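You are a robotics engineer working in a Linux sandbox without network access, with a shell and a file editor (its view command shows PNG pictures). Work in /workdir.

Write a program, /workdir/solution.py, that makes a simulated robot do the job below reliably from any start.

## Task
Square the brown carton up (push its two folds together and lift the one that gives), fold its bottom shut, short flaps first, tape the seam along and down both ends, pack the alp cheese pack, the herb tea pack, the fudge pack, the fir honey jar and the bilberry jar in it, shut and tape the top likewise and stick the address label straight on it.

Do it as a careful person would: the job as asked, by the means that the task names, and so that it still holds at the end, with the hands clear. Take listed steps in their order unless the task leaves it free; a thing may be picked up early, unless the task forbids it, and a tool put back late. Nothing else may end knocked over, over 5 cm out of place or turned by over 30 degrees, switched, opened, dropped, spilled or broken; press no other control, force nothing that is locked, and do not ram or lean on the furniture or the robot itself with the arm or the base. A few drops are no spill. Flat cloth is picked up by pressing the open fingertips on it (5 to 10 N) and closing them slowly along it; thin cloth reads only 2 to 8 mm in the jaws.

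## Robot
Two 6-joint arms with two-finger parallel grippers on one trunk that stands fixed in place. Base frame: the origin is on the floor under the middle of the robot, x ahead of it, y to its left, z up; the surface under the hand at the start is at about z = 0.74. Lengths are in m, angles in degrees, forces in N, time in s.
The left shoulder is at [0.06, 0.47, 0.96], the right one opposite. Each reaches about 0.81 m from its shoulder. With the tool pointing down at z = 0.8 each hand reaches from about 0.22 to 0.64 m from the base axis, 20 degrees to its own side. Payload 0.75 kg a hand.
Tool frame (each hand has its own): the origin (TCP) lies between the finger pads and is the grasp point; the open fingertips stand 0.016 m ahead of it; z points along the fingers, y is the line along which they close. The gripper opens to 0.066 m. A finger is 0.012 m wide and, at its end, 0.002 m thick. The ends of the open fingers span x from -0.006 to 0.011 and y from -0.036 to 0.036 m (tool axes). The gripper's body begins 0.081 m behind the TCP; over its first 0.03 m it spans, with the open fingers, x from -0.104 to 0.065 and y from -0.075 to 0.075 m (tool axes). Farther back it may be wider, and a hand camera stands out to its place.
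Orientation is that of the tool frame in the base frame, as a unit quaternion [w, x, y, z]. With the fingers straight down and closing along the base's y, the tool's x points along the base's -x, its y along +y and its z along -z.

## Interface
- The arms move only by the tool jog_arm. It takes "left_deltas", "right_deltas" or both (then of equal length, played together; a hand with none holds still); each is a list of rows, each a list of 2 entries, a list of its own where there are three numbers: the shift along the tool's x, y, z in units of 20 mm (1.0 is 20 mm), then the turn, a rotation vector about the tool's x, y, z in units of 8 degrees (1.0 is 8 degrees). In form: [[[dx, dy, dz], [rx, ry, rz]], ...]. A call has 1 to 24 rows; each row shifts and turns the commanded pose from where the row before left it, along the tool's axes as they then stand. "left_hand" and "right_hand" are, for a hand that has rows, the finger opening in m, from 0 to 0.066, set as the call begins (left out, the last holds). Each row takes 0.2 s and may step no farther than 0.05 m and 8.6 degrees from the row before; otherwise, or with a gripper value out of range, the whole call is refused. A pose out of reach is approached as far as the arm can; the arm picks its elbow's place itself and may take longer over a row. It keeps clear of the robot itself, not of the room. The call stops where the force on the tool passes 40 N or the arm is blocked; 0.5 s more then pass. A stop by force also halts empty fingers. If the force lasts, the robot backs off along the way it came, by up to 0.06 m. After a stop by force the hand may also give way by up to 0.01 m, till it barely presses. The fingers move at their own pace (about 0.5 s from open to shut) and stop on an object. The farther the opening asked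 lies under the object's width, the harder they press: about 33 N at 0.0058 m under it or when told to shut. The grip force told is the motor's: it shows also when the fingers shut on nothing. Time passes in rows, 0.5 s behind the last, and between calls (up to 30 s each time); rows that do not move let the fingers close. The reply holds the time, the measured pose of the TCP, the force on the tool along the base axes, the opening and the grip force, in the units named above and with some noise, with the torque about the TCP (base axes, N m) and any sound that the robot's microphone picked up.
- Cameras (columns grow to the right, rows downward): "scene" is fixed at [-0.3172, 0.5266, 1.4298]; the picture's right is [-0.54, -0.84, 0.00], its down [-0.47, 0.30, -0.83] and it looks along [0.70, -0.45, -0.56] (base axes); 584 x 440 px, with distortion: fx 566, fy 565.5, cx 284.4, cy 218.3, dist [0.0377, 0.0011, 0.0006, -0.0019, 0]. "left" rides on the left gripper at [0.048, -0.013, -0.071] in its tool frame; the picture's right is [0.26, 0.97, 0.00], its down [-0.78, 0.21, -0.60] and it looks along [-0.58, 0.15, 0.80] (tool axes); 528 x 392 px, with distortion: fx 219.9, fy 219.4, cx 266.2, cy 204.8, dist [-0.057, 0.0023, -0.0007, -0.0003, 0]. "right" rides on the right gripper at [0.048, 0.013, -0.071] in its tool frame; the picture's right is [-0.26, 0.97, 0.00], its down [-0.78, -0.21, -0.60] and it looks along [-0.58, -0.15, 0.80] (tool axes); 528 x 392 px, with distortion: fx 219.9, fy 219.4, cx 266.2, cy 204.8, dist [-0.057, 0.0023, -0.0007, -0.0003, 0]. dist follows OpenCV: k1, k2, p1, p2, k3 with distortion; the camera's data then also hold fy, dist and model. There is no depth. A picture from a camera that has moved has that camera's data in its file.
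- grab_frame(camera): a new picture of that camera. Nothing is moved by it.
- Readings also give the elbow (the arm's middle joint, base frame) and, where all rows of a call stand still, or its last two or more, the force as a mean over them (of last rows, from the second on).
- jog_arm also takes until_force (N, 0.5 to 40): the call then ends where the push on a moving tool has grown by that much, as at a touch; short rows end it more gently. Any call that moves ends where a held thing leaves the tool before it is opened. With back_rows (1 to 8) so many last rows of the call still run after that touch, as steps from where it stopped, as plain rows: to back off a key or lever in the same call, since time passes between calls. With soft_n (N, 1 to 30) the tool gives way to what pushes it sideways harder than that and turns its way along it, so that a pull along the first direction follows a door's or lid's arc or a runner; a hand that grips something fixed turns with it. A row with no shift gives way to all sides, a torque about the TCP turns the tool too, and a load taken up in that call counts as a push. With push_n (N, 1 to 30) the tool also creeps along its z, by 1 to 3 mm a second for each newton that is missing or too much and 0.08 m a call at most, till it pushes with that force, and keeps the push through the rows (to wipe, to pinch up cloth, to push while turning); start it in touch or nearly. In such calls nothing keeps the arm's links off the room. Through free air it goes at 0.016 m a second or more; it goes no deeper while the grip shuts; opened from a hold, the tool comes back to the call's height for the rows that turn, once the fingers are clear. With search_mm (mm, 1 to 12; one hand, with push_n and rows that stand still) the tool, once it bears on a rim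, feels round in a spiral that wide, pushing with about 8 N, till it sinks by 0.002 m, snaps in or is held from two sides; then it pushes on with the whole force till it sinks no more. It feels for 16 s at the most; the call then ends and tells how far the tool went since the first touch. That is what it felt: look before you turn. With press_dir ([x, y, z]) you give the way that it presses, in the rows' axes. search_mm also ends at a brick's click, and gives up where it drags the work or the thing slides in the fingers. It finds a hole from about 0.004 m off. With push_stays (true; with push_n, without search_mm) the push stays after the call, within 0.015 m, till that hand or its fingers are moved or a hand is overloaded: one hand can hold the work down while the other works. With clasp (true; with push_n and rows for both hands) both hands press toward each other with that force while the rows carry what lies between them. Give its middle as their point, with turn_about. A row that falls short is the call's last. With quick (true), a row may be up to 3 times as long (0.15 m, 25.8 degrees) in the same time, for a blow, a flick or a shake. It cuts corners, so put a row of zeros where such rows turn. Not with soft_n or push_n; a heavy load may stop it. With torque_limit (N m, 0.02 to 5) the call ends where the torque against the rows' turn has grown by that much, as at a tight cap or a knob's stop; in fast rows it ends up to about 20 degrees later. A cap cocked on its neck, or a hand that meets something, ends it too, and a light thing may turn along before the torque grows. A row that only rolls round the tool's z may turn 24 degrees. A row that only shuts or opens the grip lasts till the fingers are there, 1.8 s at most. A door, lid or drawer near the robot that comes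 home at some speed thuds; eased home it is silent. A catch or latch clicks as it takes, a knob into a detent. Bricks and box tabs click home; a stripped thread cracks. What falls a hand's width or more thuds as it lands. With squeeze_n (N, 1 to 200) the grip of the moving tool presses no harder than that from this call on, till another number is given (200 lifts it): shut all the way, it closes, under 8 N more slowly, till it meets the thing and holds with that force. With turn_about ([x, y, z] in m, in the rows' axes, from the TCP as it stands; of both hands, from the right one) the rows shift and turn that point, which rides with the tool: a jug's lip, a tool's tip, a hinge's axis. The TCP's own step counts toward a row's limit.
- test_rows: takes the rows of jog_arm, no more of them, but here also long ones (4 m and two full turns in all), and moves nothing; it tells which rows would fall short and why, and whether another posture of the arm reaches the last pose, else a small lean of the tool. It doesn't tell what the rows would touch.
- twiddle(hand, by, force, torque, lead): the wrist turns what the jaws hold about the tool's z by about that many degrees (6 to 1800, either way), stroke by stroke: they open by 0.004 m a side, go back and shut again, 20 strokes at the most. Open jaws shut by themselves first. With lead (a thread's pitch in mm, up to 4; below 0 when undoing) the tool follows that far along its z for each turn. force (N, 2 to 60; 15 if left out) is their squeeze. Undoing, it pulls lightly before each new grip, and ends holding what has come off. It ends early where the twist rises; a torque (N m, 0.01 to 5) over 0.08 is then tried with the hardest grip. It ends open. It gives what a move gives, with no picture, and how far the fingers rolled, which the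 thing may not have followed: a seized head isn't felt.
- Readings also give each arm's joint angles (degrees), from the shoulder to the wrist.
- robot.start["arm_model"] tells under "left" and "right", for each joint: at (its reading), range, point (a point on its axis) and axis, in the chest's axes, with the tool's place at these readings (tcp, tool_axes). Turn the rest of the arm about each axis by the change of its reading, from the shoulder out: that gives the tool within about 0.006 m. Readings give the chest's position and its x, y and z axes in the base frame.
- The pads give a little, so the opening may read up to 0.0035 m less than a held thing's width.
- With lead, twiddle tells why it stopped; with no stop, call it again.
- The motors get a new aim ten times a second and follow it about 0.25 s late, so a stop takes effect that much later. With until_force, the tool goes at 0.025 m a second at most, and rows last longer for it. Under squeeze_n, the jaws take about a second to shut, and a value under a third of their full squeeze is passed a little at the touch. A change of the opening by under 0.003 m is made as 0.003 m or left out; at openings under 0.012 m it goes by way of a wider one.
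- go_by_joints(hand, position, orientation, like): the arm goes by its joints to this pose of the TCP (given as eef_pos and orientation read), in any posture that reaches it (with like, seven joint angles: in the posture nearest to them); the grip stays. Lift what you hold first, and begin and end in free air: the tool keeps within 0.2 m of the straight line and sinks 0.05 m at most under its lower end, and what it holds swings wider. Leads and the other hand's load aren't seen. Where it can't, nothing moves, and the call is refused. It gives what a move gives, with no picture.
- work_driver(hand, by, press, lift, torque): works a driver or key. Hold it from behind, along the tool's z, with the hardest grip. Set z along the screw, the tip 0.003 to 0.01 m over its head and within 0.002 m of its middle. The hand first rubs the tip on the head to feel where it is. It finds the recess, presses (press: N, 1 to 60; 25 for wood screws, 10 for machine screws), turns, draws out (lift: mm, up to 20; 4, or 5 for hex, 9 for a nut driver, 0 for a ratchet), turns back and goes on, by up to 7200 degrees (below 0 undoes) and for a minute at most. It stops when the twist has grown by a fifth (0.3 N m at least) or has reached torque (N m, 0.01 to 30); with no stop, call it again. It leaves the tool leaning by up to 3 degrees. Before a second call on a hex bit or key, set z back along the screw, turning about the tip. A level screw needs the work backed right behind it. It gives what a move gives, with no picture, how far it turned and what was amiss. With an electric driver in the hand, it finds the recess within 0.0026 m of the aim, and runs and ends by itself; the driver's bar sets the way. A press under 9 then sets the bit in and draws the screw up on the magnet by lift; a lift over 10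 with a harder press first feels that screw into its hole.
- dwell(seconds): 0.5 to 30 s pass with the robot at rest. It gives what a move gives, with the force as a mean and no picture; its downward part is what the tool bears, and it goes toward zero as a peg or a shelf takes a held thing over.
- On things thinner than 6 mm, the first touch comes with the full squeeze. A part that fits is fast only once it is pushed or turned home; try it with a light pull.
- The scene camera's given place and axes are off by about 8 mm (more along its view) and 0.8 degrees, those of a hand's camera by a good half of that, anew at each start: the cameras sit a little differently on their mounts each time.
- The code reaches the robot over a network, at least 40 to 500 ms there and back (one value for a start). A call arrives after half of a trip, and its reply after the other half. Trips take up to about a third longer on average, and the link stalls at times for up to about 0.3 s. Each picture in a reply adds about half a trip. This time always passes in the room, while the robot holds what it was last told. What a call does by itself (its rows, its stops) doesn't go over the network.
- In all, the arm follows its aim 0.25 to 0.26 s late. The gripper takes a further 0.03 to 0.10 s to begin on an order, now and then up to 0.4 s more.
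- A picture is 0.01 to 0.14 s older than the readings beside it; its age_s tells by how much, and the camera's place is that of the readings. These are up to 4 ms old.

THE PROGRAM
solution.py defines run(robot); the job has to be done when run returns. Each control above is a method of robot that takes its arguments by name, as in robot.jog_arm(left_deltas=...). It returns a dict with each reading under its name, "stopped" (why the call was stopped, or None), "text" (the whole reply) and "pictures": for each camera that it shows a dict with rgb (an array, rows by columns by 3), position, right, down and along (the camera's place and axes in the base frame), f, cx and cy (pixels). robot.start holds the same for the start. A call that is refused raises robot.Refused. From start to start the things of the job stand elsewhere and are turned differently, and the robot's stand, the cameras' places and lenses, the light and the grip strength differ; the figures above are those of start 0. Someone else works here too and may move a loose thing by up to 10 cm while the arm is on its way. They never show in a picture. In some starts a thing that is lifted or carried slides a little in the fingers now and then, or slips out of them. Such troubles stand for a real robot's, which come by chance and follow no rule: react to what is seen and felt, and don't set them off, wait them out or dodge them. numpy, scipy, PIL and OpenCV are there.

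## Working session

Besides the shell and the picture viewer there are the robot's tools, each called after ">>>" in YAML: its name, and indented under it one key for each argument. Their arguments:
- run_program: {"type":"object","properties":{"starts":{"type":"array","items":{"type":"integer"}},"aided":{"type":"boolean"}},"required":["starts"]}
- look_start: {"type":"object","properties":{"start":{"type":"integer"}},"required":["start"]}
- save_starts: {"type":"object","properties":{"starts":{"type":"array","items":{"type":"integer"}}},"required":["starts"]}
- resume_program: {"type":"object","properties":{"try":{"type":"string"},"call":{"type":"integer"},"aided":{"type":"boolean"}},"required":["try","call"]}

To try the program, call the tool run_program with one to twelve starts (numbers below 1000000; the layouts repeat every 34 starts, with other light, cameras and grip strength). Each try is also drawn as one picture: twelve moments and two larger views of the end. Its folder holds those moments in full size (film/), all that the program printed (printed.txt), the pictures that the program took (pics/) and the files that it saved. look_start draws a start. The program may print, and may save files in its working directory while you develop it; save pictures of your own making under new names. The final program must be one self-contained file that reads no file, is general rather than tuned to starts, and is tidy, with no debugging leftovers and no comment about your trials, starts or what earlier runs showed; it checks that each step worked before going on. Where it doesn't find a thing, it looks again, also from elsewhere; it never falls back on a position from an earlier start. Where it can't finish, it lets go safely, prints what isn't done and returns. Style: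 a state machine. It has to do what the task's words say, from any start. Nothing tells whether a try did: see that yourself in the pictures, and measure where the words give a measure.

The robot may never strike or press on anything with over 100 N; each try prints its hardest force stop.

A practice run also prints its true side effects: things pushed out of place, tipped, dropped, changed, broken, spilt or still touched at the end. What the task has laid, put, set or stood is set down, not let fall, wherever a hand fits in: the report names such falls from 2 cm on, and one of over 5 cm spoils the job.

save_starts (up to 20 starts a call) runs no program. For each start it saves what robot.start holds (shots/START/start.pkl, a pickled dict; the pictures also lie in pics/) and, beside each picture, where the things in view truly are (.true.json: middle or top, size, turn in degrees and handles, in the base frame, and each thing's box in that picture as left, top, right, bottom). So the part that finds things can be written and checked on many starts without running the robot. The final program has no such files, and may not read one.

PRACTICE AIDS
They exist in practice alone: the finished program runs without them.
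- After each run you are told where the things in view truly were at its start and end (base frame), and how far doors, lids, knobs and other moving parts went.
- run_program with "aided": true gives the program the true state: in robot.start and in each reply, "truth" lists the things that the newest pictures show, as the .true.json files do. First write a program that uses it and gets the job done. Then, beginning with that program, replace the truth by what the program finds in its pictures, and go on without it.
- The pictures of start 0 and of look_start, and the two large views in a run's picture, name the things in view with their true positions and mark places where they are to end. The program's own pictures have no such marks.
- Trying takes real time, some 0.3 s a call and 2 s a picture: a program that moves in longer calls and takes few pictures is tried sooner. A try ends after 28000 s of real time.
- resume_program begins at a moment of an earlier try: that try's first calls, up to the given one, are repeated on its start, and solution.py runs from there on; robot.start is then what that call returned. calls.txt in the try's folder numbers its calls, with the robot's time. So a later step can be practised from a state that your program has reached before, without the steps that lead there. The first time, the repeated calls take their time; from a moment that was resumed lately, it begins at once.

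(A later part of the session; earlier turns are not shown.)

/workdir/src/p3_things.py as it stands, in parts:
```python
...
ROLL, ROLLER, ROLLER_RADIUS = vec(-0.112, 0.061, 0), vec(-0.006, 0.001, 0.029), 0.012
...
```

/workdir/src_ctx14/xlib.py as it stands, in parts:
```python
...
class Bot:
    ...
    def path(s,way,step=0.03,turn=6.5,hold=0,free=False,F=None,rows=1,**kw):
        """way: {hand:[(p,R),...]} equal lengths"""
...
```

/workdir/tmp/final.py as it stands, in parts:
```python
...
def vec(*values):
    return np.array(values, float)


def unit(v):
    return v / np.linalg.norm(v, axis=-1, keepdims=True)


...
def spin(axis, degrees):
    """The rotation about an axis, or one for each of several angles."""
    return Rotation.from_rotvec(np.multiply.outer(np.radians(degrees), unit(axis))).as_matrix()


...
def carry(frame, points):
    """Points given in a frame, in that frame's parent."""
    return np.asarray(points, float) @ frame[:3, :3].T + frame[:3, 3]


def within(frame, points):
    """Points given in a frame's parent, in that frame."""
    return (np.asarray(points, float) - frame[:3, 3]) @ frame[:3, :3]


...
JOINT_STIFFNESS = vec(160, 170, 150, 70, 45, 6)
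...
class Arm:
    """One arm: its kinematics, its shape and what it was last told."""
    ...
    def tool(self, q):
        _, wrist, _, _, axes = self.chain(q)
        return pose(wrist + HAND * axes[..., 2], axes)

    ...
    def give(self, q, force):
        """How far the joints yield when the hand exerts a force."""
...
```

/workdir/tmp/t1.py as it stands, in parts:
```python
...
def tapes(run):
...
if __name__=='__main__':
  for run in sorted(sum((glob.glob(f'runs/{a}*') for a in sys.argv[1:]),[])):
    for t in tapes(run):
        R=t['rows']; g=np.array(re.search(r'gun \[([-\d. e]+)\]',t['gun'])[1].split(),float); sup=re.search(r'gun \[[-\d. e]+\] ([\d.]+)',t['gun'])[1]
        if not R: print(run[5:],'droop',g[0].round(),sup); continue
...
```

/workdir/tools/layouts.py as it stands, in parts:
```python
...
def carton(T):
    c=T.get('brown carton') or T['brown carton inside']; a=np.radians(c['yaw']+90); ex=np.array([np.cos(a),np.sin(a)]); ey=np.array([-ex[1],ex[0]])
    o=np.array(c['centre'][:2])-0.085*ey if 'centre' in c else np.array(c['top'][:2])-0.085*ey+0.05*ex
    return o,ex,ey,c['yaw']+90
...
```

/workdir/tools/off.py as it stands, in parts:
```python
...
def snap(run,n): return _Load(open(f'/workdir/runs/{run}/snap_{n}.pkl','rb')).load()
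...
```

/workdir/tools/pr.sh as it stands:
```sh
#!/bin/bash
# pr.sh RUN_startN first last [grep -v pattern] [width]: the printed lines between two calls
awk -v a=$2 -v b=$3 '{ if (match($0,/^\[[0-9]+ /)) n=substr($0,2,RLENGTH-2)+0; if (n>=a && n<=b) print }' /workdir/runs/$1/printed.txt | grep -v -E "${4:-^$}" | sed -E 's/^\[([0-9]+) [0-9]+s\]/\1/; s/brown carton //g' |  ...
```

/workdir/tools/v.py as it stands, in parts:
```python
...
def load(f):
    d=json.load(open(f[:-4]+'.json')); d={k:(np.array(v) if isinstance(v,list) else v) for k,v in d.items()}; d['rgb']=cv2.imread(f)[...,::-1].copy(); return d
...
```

```bash
cd /workdir; cat > tmp/t2.py <<'EOF'
exec(open('/workdir/tools/off.py').read())
run=sys.argv[1]; L=pickle.load(open(f'runs/{run}/log.pkl','rb')); S=pickle.load(open(f'runs/{run}/shots.pkl','rb'))
snaps=sorted(int(f.split('_')[-1][:-4]) for f in glob.glob(f'runs/{run}/snap_*.pkl'))
for a in sys.argv[2:]:
    a=int(a); z=min(s for s in snaps if s>a); J=snap(run,z); C=J.carton.frame; arm=J.right
    for e in [e for e in S if a-12<=e['n']<=z and e['cam']=='scene'][::1]:
        t=[t for t in e['truth'] if t['name']=='red tape gun']
        if not t: continue
        t=t[0]; q=e['read'][1]+arm.offsets; T=arm.tool(q); G=T@J.held
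        d=lambda p,m:((vec(*p)-carry(G,m))@C[:3,:3]*1000).round()
        ro=within(C,carry(G,ROLLER))
        if ro[0]>0.125 and ro[2]>0.04 and e['n']%6: continue
        if ro[0]<-0.1 and e['n']%4>1: continue
        P=carry(G,ROLLER); arm.push_point=carry(J.held,(-0.12,0.05,0.029)); g=arm.give(q,-5*Z)*JOINT_STIFFNESS/57.3
        print(e['n'],(ro*1000).round()[[0,2]],'handle',d(t['handles'][0],(-0.235,0.0345,0.029)),'centre',d(t['centre'],(-0.141,0.051,0.029)),'q',q.round(),'grav',g[3:].round(2),'gap',e['gap'][1])
        if ro[0]>0.12 and ro[2]<0.035: break
    print()
EOF
python3 tmp/t2.py 073_start0 251 362 | sed 's/\. / /g; s/\.\]/]/g'
```

```text
241 [-176   44] handle [-1  0  4] centre [-2 -0  5] q [ 28  21  60  25  65 -37] grav [-0.27  0.51  0.05] gap 0.0217
244 [-176   44] handle [-1 -0  5] centre [-1 -0  5] q [ 28  21  60  25  64 -37] grav [-0.27  0.52  0.05] gap 0.0217
253 [-114   13] handle [ 4 -0  4] centre [-8 -1  5] q [ 31  20  68  27  61 -32] grav [-0.34  0.42  0.01] gap 0.0226
257 [-113   50] handle [4 0 3] centre [-8 -0  6] q [ 33  19  61  22  65 -28] grav [-0.27  0.49  0.02] gap 0.0226
261 [-112   59] handle [4 0 4] centre [-7 -0  6] q [ 33  19  60  23  66 -28] grav [-0.27  0.5   0.03] gap 0.0228
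265 [-112   62] handle [ 4 -0  3] centre [-8 -0  6] q [ 33  19  59  22  66 -27] grav [-0.27  0.5   0.03] gap 0.0228
269 [-96  76] handle [ 2 -1  3] centre [ 0 -1  3] q [ 34  18  58  22  67 -23] grav [-0.27  0.51  0.02] gap 0.0223
271 [-76  75] handle [-0  0 -0] centre [-1 -0  0] q [ 45   9  71   9  58 -23] grav [0.01 0.64 0.09] gap 0.0216
273 [-50  75] handle [-1 -0 -0] centre [-2 -0  1] q [ 51   6  74   2  56 -17] grav [0.14 0.65 0.11] gap 0.0216
280 [ 6 69] handle [ 3 -2 -1] centre [-4 -0  4] q [ 71   6  78 -26  57   3] grav [0.58 0.5  0.18] gap 0.0222
282 [61 61] handle [ 4 -5 -1] centre [-3  1  8] q [ 88  14  75 -47  66  19] grav [0.92 0.16 0.24] gap 0.0226
284 [113  54] handle [ 3 -5 -3] centre [-0  2  8] q [102  32  62 -65  81  24] grav [ 1.14 -0.15  0.3 ] gap 0.0226
286 [118  53] handle [ 3 -6 -3] centre [0 2 8] q [104  36  59 -67  83  23] grav [ 1.16 -0.18  0.31] gap 0.0226
288 [121  53] handle [ 3 -6 -3] centre [0 2 9] q [104  36  58 -67  83  23] grav [ 1.16 -0.18  0.31] gap 0.0226
294 [135  53] handle [ 3 -6 -3] centre [0 1 8] q [105  39  54 -67  85  22] grav [ 1.16 -0.15  0.31] gap 0.0226
300 [123  52] handle [ -1 -11   4] centre [ 4 12 -6] q [106  43  54 -72  86  17] grav [ 1.19 -0.24  0.32] gap 0.0232
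302 [122  43] handle [ -1 -12   3] centre [ 4 14 -6] q [106  44  55 -72  86  17] grav [ 1.19 -0.28  0.32] gap 0.0232
304 [120  29] handle [ -1 -13   3] centre [ 6 16 -6] q [106  45  56 -72  85  20] grav [ 1.18 -0.32  0.32] gap 0.0234
306 [119  15] handle [ -1 -14   3] centre [ 7 17 -6] q [106  46  57 -72  84  21] grav [ 1.18 -0.35  0.32] gap 0.0234
308 [136   8] handle [ -0 -13   3] centre [ 7 16 -6] q [106  49  52 -72  85  22] grav [ 1.18 -0.31  0.32] gap 0.0236

357 [-176   46] handle [-1  2  5] centre [-1  1  6] q [ 29  22  56  24  66 -36] grav [-0.27  0.54  0.05] gap 0.0217
368 [-117   53] handle [2 3 5] centre [-7  1  7] q [ 34  19  60  23  66 -29] grav [-0.27  0.52  0.03] gap 0.0228
372 [-109   69] handle [2 2 5] centre [-6  1  7] q [ 34  19  58  23  67 -27] grav [-0.28  0.53  0.03] gap 0.0229
374 [-95  73] handle [-1  3  3] centre [-2  2  4] q [ 34  18  58  23  68 -25] grav [-0.31  0.52  0.02] gap 0.0217
376 [-78  71] handle [-0  2  4] centre [-0  1  5] q [ 45   9  71   9  59 -25] grav [0.01 0.65 0.09] gap 0.0217
378 [-46  71] handle [-0  2  4] centre [-1  1  4] q [ 52   7  74   2  57 -17] grav [0.14 0.65 0.11] gap 0.0217
386 [10 70] handle [0 1 3] centre [1 1 4] q [ 72   6  78 -26  57   4] grav [0.59 0.52 0.17] gap 0.0217
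388 [61 68] handle [ 3 -0  2] centre [2 0 5] q [ 89  13  75 -49  66  20] grav [0.95 0.18 0.23] gap 0.0217
390 [109  65] handle [ 4 -0  1] centre [2 0 4] q [103  31  64 -66  81  24] grav [ 1.18 -0.15  0.29] gap 0.0219
392 [114  65] handle [ 4 -0  0] centre [3 0 4] q [105  34  62 -69  82  24] grav [ 1.2  -0.19  0.3 ] gap 0.0219
394 [117  65] handle [ 4 -0  1] centre [ 3 -0  4] q [105  35  61 -69  83  23] grav [ 1.2  -0.19  0.3 ] gap 0.0219
396 [122  64] handle [ 4 -1  1] centre [ 3 -0  4] q [106  35  60 -69  83  23] grav [ 1.2  -0.18  0.3 ] gap 0.0219
402 [125  59] handle [ 2 -2  7] centre [ 4  3 -4] q [107  42  57 -73  86  18] grav [ 1.22 -0.25  0.31] gap 0.0231
404 [124  48] handle [ 2 -2  7] centre [ 5  3 -4] q [107  43  58 -73  85  19] grav [ 1.21 -0.3   0.31] gap 0.0231
406 [124  33] handle [ 2 -2  6] centre [ 5  2 -4] q [107  44  59 -73  84  21] grav [ 1.21 -0.34  0.31] gap 0.0231
```

```bash
cd /workdir; cat > tmp/t3.py <<'EOF'
import sys; sys.path.insert(0,'tmp'); from t1 import *
exec(open('/workdir/tools/off.py').read())
rows=[]
for run in sorted(sum((glob.glob(f'runs/{a}*') for a in sys.argv[1:]),[])):
    S=pickle.load(open(run+'/shots.pkl','rb')); L={e['n']:e for e in pickle.load(open(run+'/log.pkl','rb'))}
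    for t in tapes(run):
        R=t['rows']; g=np.array(re.search(r'gun \[([-\d. e]+)\]',t['gun'])[1].split(),float)
        r=[x for x in R if x[1][2]==54]
        if not r or abs(R[0][3][1]-R[0][4][1])>8: continue
        n=int(t['gun'][1:].split()[0]); e=[e for e in S if e['n']<=n and any(x['name']=='red tape gun' for x in e['truth'])][-1]; T=[x for x in e['truth'] if x['name']=='red tape gun'][0]
        a=Arm('right'); H=a.tool(e['read'][1]+e['offsets'][1]); h=within(H,vec(*T['handles'][0])); c=within(H,vec(*T['centre'])); u=unit(c-h)
        grip=h+0.039*(spin(Y,-9.8)@u)
        gp=lambda x:L[x[0]-1]['right']['gap']*1000
        r8=[x for x in R if x[1][2]==8][0]; r34=[x for x in R if x[1][2]==34][0]; r63=[x for x in R if x[1][2]==63]
        rows.append(((r[0][3]-r[0][4])[1],f"{run[5:].replace('start','')} {n} {'top' if R[0][5][2]<850 else 'bot'} dy {(r[0][3]-r[0][4])[1]:.0f} d{g[0]:.0f} true d{np.degrees(np.arctan2(u[2],u[0]))+9.8:.0f} cock {np.degrees(np.arcsin(u[1])):.1f} grip {(grip*1000).round()} nudge {g[6:].round(1)} gap {gp(R[0]):.1f} {gp(r8):.1f} {gp(r34):.1f} {gp(r[0]):.1f} {gp(r63[0]) if r63 else 0:.1f} off {e['offsets'][1][3:].round(1)}"))
for r in sorted(rows): print(r[1].replace('. ',' ').replace('.]',']'))
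EOF
python3 tmp/t3.py 071 073
```

```text
073_27 272 bot dy 1 d46 true d58 cock -10.5 grip [-1 -6 -3] nudge [-0.2  0.1 -0.1] gap 21.8 21.8 22.1 22.1 23.1 off [-1.6  0.8  0.2]
071_27 719 top dy 2 d50 true d60 cock -10.0 grip [-4 -5 -1] nudge [ 0.1 -0   0.3] gap 21.8 21.8 22.1 22.1 23.1 off [-1.6  0.8  0.2]
073_0 357 bot dy 3 d48 true d59 cock -10.8 grip [ 5 -8 -2] nudge [0.8 0  0 ] gap 21.7 21.7 21.7 21.9 23.1 off [-0.2 -0.8 -1.2]
073_27 679 top dy 3 d48 true d59 cock -10.5 grip [-3 -6 -1] nudge [-0.1 -0   0 ] gap 21.8 21.8 21.8 21.8 23.4 off [-1.6  0.8  0.2]
071_13 176 bot dy 4 d51 true d61 cock -10.5 grip [-7 -8  3] nudge [ 0.1 -0.1  1.1] gap 21.7 21.7 22.0 22.1 22.4 off [-0.7  2.2 -1.9]
071_13 574 top dy 4 d48 true d59 cock -10.5 grip [-6 -8 -1] nudge [-0.3  0   0.3] gap 21.8 21.8 22.0 22.4 23.3 off [-0.7  2.2 -1.9]
071_16 290 bot dy 4 d52 true d62 cock -10.0 grip [ 0 -6 -3] nudge [ 0.2 -0.1  0.7] gap 21.8 21.8 22.6 22.6 0.0 off [-2.4 -1   0.5]
071_3 612 top dy 5 d49 true d59 cock -10.3 grip [ 2 -0 -3] nudge [ 0  -0   0.3] gap 21.6 21.6 22.5 22.5 23.1 off [ 1.5 -1.1  1.5]
073_1 187 bot dy 5 d50 true d61 cock -10.5 grip [-3 -5 -4] nudge [ 0.2 -0.1  0.5] gap 21.8 21.8 21.8 22.0 23.1 off [1.9 0.1 0.7]
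073_5 317 bot dy 5 d51 true d62 cock -10.0 grip [-1 -4 -3] nudge [ 0.1 -0.1  0.3] gap 21.8 21.8 21.8 21.8 22.1 off [ 1.1 -1.4 -2.6]
073_6 321 bot dy 5 d49 true d59 cock -10.7 grip [-1 -4  1] nudge [ 0.2 -0  -0.2] gap 21.7 21.7 22.1 22.1 23.4 off [ 1.9  2  -0.3]
073_7 1063 top dy 5 d49 true d60 cock -9.9 grip [ 7 -5 -7] nudge [ 0.2 -0   0.7] gap 21.8 21.8 23.1 23.1 24.9 off [ 4.3 -0.7 -0.7]
073_9 1031 top dy 5 d52 true d62 cock -10.5 grip [-10   4  -0] nudge [ 0.1 -0.1 -0 ] gap 21.7 21.7 22.4 22.4 22.0 off [-1.8 -0.2  0.1]
073_9 241 bot dy 5 d49 true d59 cock -10.1 grip [-5  3 -1] nudge [ 0.4 -0   0.5] gap 21.7 21.7 22.0 22.0 23.4 off [-1.8 -0.2  0.1]
073_9 777 top dy 5 d50 true d60 cock -10.0 grip [-5  3  1] nudge [ 0 -0 -0] gap 21.7 21.7 22.4 22.7 22.0 off [-1.8 -0.2  0.1]
073_9 905 top dy 5 d50 true d59 cock -10.6 grip [-5  3  0] nudge [ 0 -0  0] gap 21.7 21.7 22.4 22.4 22.0 off [-1.8 -0.2  0.1]
073_0 876 top dy 6 d49 true d58 cock -10.5 grip [ 2 -8 -5] nudge [ 0.1  0  -0.1] gap 21.7 21.7 22.1 22.3 23.2 off [-0.2 -0.8 -1.2]
073_1 632 top dy 6 d49 true d59 cock -10.6 grip [ 2 -5 -2] nudge [ 0.1 -0   0.6] gap 21.8 21.8 22.4 22.4 23.5 off [1.9 0.1 0.7]
073_20 648 top dy 6 d48 true d60 cock -10.1 grip [-1 -8 -5] nudge [-0  -0   0.2] gap 21.9 21.9 22.5 22.5 23.5 off [2  0.9 3.9]
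073_9 649 top dy 6 d50 true d60 cock -10.4 grip [-7  3 -2] nudge [ 0.2 -0   0.4] gap 21.7 21.7 22.7 22.7 22.0 off [-1.8 -0.2  0.1]
071_16 413 bot dy 7 d51 true d61 cock -10.7 grip [-0 -6 -6] nudge [-0.5 -0.1 -0.3] gap 21.8 21.8 22.6 22.6 23.4 off [-2.4 -1   0.5]
073_14 381 bot dy 7 d50 true d60 cock -10.3 grip [-3 -9  3] nudge [ 0.2 -0   0.6] gap 21.7 21.7 22.3 22.3 23.2 off [ 2.7  3.2 -1.3]
071_16 840 top dy 8 d53 true d63 cock -10.1 grip [-3 -7 -2] nudge [-0.3 -0.1  0.7] gap 21.8 21.8 22.9 22.9 23.4 off [-2.4 -1   0.5]
071_20 357 bot dy 8 d48 true d59 cock -10.0 grip [ 3 -8 -2] nudge [ 0.1 -0   0.2] gap 21.6 21.6 22.1 22.1 22.8 off [1.9 0.9 3.8]
071_7 237 bot dy 8 d50 true d60 cock -9.8 grip [ 7 -6 -4] nudge [ 0.3 -0.1  0.8] gap 21.8 21.8 23.1 23.1 0.0 off [ 4.3 -0.7 -0.7]
073_6 709 top dy 8 d47 true d58 cock -10.5 grip [ 1 -3  1] nudge [0.5 0  0.3] gap 21.7 21.6 22.8 23.0 24.1 off [ 1.9  2  -0.3]
071_16 229 bot dy 9 d52 true d62 cock -10.5 grip [-1 -6 -4] nudge [-0  -0.1  0.4] gap 21.8 21.8 22.9 22.9 0.0 off [-2.4 -1   0.5]
071_7 319 bot dy 9 d50 true d61 cock -9.9 grip [13 -6  2] nudge [ 0.1 -0.1  0.5] gap 21.8 21.8 22.7 22.7 0.0 off [ 4.3 -0.7 -0.7]
073_20 201 bot dy 10 d49 true d59 cock -9.9 grip [ 1 -8 -4] nudge [ 0  -0   0.3] gap 21.9 21.6 22.3 22.3 22.8 off [2  0.9 3.9]
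071_20 252 bot dy 11 d47 true d58 cock -10.0 grip [ 3 -8 -4] nudge [0.3 0  0.9] gap 21.9 21.9 22.1 22.1 23.0 off [1.9 0.9 3.8]
071_7 404 bot dy 11 d54 true d63 cock -8.8 grip [14 -7  4] nudge [-0.9 -0.2  0.5] gap 22.0 21.8 22.9 22.9 0.0 off [ 4.3 -0.7 -0.7]
073_14 772 top dy 11 d49 true d59 cock -9.9 grip [-4 -8  0] nudge [ 0.1 -0   0.8] gap 21.7 21.7 22.9 22.9 24.4 off [ 2.7  3.2 -1.3]
073_7 641 bot dy 11 d50 true d60 cock -9.7 grip [ 7 -6 -4] nudge [ 0.2 -0   0.3] gap 21.8 21.8 23.1 23.1 24.4 off [ 4.3 -0.7 -0.7]
073_8 275 bot dy 11 d48 true d59 cock -10.3 grip [ -1 -10  -2] nudge [0.1 0  0.2] gap 21.8 21.8 22.1 22.1 23.5 off [-2.4  0.9  1.5]
071_27 310 bot dy 12 d48 true d58 cock -10.2 grip [-1 -5 -2] nudge [0.2 0  0.6] gap 21.8 21.8 22.1 22.1 23.1 off [-1.6  0.8  0.2]
071_3 214 bot dy 12 d49 true d59 cock -9.9 grip [ 1 -1 -5] nudge [ 0.4 -0   0.6] gap 21.9 21.9 22.2 22.5 22.5 off [ 1.5 -1.1  1.5]
073_7 274 bot dy 15 d47 true d58 cock -10.6 grip [ 9 -5 -9] nudge [0.2 0  0.1] gap 22.0 21.8 23.1 23.1 24.0 off [ 4.3 -0.7 -0.7]
073_0 244 bot dy 16 d48 true d57 cock -10.5 grip [ 6 -8 -4] nudge [0.4 0.1 0.4] gap 21.7 21.6 22.6 22.6 23.2 off [-0.2 -0.8 -1.2]
073_6 213 bot dy 16 d47 true d58 cock -11.0 grip [-1 -4 -2] nudge [0.4 0  0.3] gap 21.8 21.8 22.3 22.3 23.0 off [ 1.9  2  -0.3]
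073_7 404 bot dy 16 d47 true d58 cock -10.0 grip [10 -5 -7] nudge [0.3 0  0.1] gap 21.8 21.8 22.4 22.9 23.3 off [ 4.3 -0.7 -0.7]
073_14 268 bot dy 17 d42 true d52 cock -9.5 grip [ 11 -12  -2] nudge [-0.9  0.2 -0.6] gap 19.1 19.1 19.4 19.4 20.0 off [ 2.7  3.2 -1.3]
073_7 516 bot dy 19 d48 true d58 cock -10.2 grip [10 -5 -7] nudge [-0.1  0   0 ] gap 21.8 21.8 22.2 22.2 23.8 off [ 4.3 -0.7 -0.7]
```

```bash
cd /workdir; for s in 7 0 6; do grep -E '^\[[0-9]+ [0-9]+s\] (tape|fetch_gun)$' runs/073_start$s/printed.txt | head -4 | tr '\n' ' '; echo; done; bash tools/pr.sh 073_start7 274 345 'confirm' 120 | grep own | awk 'NR==1||NR==2||NR==3||NR>9' | sed 's/box.*F/F/' | head -30; sed -n 1,12p runs/073_start7/calls.txt | cut -c1-200; cat tools/mk.sh
```

```text
[255 404s] fetch_gun [267 430s] tape [385 576s] fetch_gun [397 602s] tape 
[225 368s] fetch_gun [237 389s] tape [337 511s] fetch_gun [349 535s] tape 
[194 339s] fetch_gun [206 364s] tape [302 496s] fetch_gun [314 524s] tape 
274 gun [47.431 0.005 -0.007 0 0 -0.001 0.168 0.037 0.111] 0.59 267 true [-180 6 -8] own [-176 -4 -14] box [345 -58 881]
279 [-0.148 -0.058 -3 ] true [-147 1 -59] own [-144 1 -65] F [-5 -6 -3] [-5 4 18]
283 [-0.136 -0.042 -3 ] rip true [-138 4 -47] own [-113 1 -45] F [-5 -1 -8] [-1 3 18]
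297 [-0.132 0.01 0 ] rip true [-131 4 8] own [-107 -0 9] F [-9 -7 -1] [1 -0 18]
299 [-0.128 0.013 0 ] true [-130 2 12] own [-106 1 12] F [-10 -7 1] [-0 -1 16]
301 [-0.124 0.016 0 ] true [-87 0 21] own [-84 -4 18] F [-3 -5 -3] [-2 0 15]
303 [-0.075 0.012 6 ] rip true [-77 9 16] own [-75 4 12] F [-3 -5 11] [-1 0 15]
305 [-0.04 0.012 8 ] true [-48 13 16] own [-47 6 12] F [-4 -5 11] [-1 -0 16]
312 [0.02 0.012 20 ] rip, rip true [3 13 17] own [10 2 10] F [-1 -5 6] [-2 0 9]
314 [0.07 0.012 34 ] rip true [45 14 16] own [64 -1 -1] F [-3 3 1] [-2 0 9]
316 [0.115 0.012 54 ] true [101 13 15] own [114 -2 -8] F [-4 4 -2] [-2 0 9]
318 [0.12 0.012 58 ] true [107 12 14] own [117 -5 -6] F [-5 5 -3] [-2 -1 7]
320 [0.124 0.012 58 ] true [111 9 13] own [121 -6 -6] F [-4 4 -3] [-2 0 8]
322 [0.128 0.012 58 ] true [116 9 13] own [124 -6 -6] F [-5 4 -2] [-2 -0 9]
324 [0.132 0.012 58 ] snap true [121 8 13] own [130 -5 -6] F [-4 5 -2] [-2 0 7]
326 [0.136 0.012 58 ] true [123 8 13] own [133 -5 -6] F [-4 4 -3] [-2 1 7]
328 [0.14 0.012 58 ] true [131 7 12] own [139 -6 -6] F [-4 4 -2] [-2 0 6]
330 [0.144 0.012 58 ] rip true [149 10 -11] own [144 -5 -12] F [-5 5 -4] [-2 0 7]
332 [0.148 0.012 58 ] true [153 11 -13] own [148 -5 -14] F [-6 5 -4] [-2 0 8]
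334 [0.136 -0.012 63 ] rip true [141 21 -18] own [119 -8 -3] F [4 1 -3] [-3 -0 6]
336 [0.136 -0.025 63 ] true [143 28 -29] own [117 -8 -12] F [7 0 -2] [-3 1 8]
338 [0.136 -0.04 63 ] true [142 30 -44] own [116 -9 -27] F [6 -1 -2] [-3 1 7]
340 [0.136 -0.054 63 ] true [144 32 -60] own [114 -8 -41] F [6 2 -2] [-3 -0 7]
342 [0.148 -0.054 63 ] true [163 24 -67] own [133 -15 -48] F [-5 4 -4] [-2 -1 8]
344 [0.176 -0.01 40 ] true [191 21 -20] own [167 -6 -17] F [2 -1 -6] [-2 0 7]
1 5.4 s jog_arm
2 10.9 s jog_arm
3 14.2 s jog_arm
4 14.3 s grab_frame
5 14.4 s grab_frame
6 16.8 s jog_arm
7 16.9 s grab_frame
8 16.9 s grab_frame
9 21.6 s jog_arm
10 21.6 s grab_frame
11 21.7 s grab_frame
12 24.7 s jog_arm
#!/bin/bash
cd /workdir; cat src/p[0-9]_*.py src/dev.py exp/$1.py > solution.py; python3 -m pyflakes solution.py 2>/dev/null | grep -v -e 'imported but unused' -e 'redefinition' | head; python3 -c "import ast;ast.parse(open('solution.py').read())"
```

```bash
cd /workdir; cat > tmp/t4.py <<'EOF'
import sys; sys.path.insert(0,'tmp'); from t1 import *
for run in sorted(sum((glob.glob(f'runs/{a}*') for a in sys.argv[1:]),[])):
    txt=open(run+'/printed.txt').read().splitlines()
    for t in tapes(run):
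        R=t['rows']
        if not [x for x in R if x[1][2]==58] or not t['res'] or R[0][5][2]<850 and '.x'!=t['res']: continue
        at=lambda k:[x for x in R if x[1][2]==k and (k<0 or x[1][0]>-0.1)][0]
        seam=[l for l in txt if '] seam [' in l and int(l[1:].split()[0])>R[-1][0]][:1]
        v=np.array(re.search(r'seam \[([-\dna. ]+)\]',seam[0])[1].split(),float) if seam and len(t['res'])>1 else []
        print(run[5:].replace('start',''),R[0][0],'F0',int(at(-3)[7][2]),' '.join(f"|{at(k)[3][1]:3.0f}{at(k)[3][2]:3.0f} o{at(k)[4][2]:3.0f} F{at(k)[7][2]:3.0f}" for k in (8,20,34,54,58)),''.join('.' if x>=6 else 'x' for x in v))
EOF
python3 tmp/t4.py 071 073
```

```text
071_13 183 F0 -3 |  5 16 o 10 F 11 |  2 16 o  8 F  6 |  1 15 o  4 F  4 |  0 15 o -0 F  0 | -2 13 o -0 F -2 ...................
071_16 418 F0 -2 |  8 16 o 11 F  9 |  8 16 o 11 F  3 |  4 15 o  4 F  1 |  3 13 o -1 F -2 |  1 14 o -2 F -2 ...................
071_20 258 F0 -2 | 11 16 o 11 F  8 | 10 16 o 10 F  5 | 11 16 o  6 F  2 |  9 14 o  2 F -1 |  9 15 o  1 F -1 .............xxxxx.
071_20 362 F0 -2 | 13 17 o 14 F  9 | 13 17 o 13 F  7 |  7 16 o  8 F  3 |  4 14 o  3 F -0 |  3 13 o  2 F -2 ...................
071_27 317 F0 -3 | 11 17 o 10 F  8 | 10 17 o  8 F  5 |  8 16 o  4 F  1 |  7 15 o -0 F -1 |  7 14 o -1 F -1 ...................
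071_3 221 F0 -2 |  8 16 o 11 F 11 |  6 16 o 10 F  8 |  5 16 o  5 F  4 |  8 15 o  0 F  1 |  4 14 o -0 F -0 ...................
073_0 251 F0 -2 |  7 17 o 15 F 11 |  7 16 o 10 F  7 | 11 16 o  2 F  3 | 12 14 o -5 F -0 | 11 14 o -6 F -2 ..............xxxxx
073_0 362 F0 -3 |  9 16 o 11 F  5 |  5 16 o 11 F  4 |  1 15 o  9 F  2 | -1 14 o  5 F  0 | -3 14 o  5 F -0 ...................
073_1 194 F0 -2 | 11 17 o 11 F  7 |  8 16 o 10 F  5 |  4 16 o  8 F  1 |  2 13 o  3 F -1 |  1 14 o  3 F -1 ...................
073_14 273 F0 -3 |  9 16 o 12 F  8 | 11 16 o  7 F  4 | 12 15 o  4 F  2 | 12 15 o -1 F -0 | 11 15 o -2 F -1 
073_14 388 F0 -5 | 11 17 o 13 F  9 | 11 17 o 12 F  4 |  7 15 o  6 F  2 |  4 15 o  1 F -1 |  4 13 o -0 F -3 ...................
073_20 206 F0 -2 | 11 16 o 14 F 11 | 10 16 o 12 F  7 |  7 15 o  6 F  3 |  7 15 o  1 F  0 |  4 13 o -1 F -1 ...................
073_27 279 F0 -2 |  3 17 o 11 F  8 |  2 17 o 11 F  7 | -4 16 o  6 F  3 | -4 14 o  2 F  0 | -5 14 o  2 F -1 ...................
073_5 322 F0 -2 |  5 17 o  9 F  7 |  4 17 o  8 F  1 |  0 15 o  5 F  0 | -2 14 o  2 F -1 | -1 15 o  2 F -2 ...................
073_6 220 F0 -4 | 10 16 o 12 F 10 |  9 16 o  9 F  8 | 11 16 o  4 F  2 | 13 14 o -1 F  0 |  9 13 o -2 F -2 .............xxxxxx
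073_6 328 F0 -2 |  9 17 o 13 F  9 |  6 17 o 12 F  3 |  3 16 o  6 F  1 | -0 13 o  2 F  0 |  1 14 o  2 F -2 ...................
073_7 279 F0 -3 | 13 16 o 12 F 11 | 13 17 o 10 F  6 | 14 16 o -1 F  1 | 13 15 o -8 F -2 | 12 14 o -6 F -3 ............xxxxxx.
073_7 409 F0 -2 | 11 16 o 11 F  8 | 13 17 o 10 F  6 | 13 15 o  1 F -1 | 13 15 o -4 F -1 | 13 14 o -4 F -4 ............xxxxxx.
073_7 521 F0 -2 | 13 16 o 12 F  8 | 14 17 o 11 F  5 | 16 16 o  5 F -1 | 15 16 o  0 F -2 | 13 14 o -0 F -3 ............xxxxxx.
073_7 646 F0 -1 |  8 16 o 13 F 11 | 10 16 o 10 F  6 |  9 15 o  0 F  0 |  6 14 o -6 F -2 |  6 14 o -6 F -4 ...................
073_8 282 F0 -1 | 13 16 o 13 F  8 | 10 16 o 12 F  7 |  9 16 o  7 F  2 |  6 15 o  4 F -0 |  4 14 o  3 F -2 ...................
073_9 248 F0 -2 |  8 17 o 11 F  8 |  8 17 o 11 F  8 |  2 15 o  8 F  3 |  1 14 o  3 F  1 |  1 14 o  3 F -1 ...................
```

```bash
cd /workdir; ls; wc -l src/*.py; ls runs | tail -20; cat exp/j.py; cat exp/r.py; cat tools/mk.sh
```

```text
exp
pics
runs
shots
solution.py
src
src_ctx14
start0
tmp
tools
   108 src/dev.py
   123 src/p0_base.py
   380 src/p1_arm.py
   328 src/p2_eye.py
   248 src/p3_things.py
   258 src/p4_cell.py
   428 src/p5_setup.py
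   337 src/p6_shut.py
   300 src/p7_pack.py
   144 src/p8_label.py
    98 src/p9_job.py
   241 src/xlib.py
  2993 total
071_start16
071_start19
071_start20
071_start27
071_start3
071_start7
071_start8
072_start27
073_start0
073_start1
073_start14
073_start19
073_start2
073_start20
073_start27
073_start5
073_start6
073_start7
073_start8
073_start9
def main(robot): drive(robot)
def main(robot): drive(robot,('067_start4',570),state='tape')
#!/bin/bash
cd /workdir; cat src/p[0-9]_*.py src/dev.py exp/$1.py > solution.py; python3 -m pyflakes solution.py 2>/dev/null | grep -v -e 'imported but unused' -e 'redefinition' | head; python3 -c "import ast;ast.parse(open('solution.py').read())"
```

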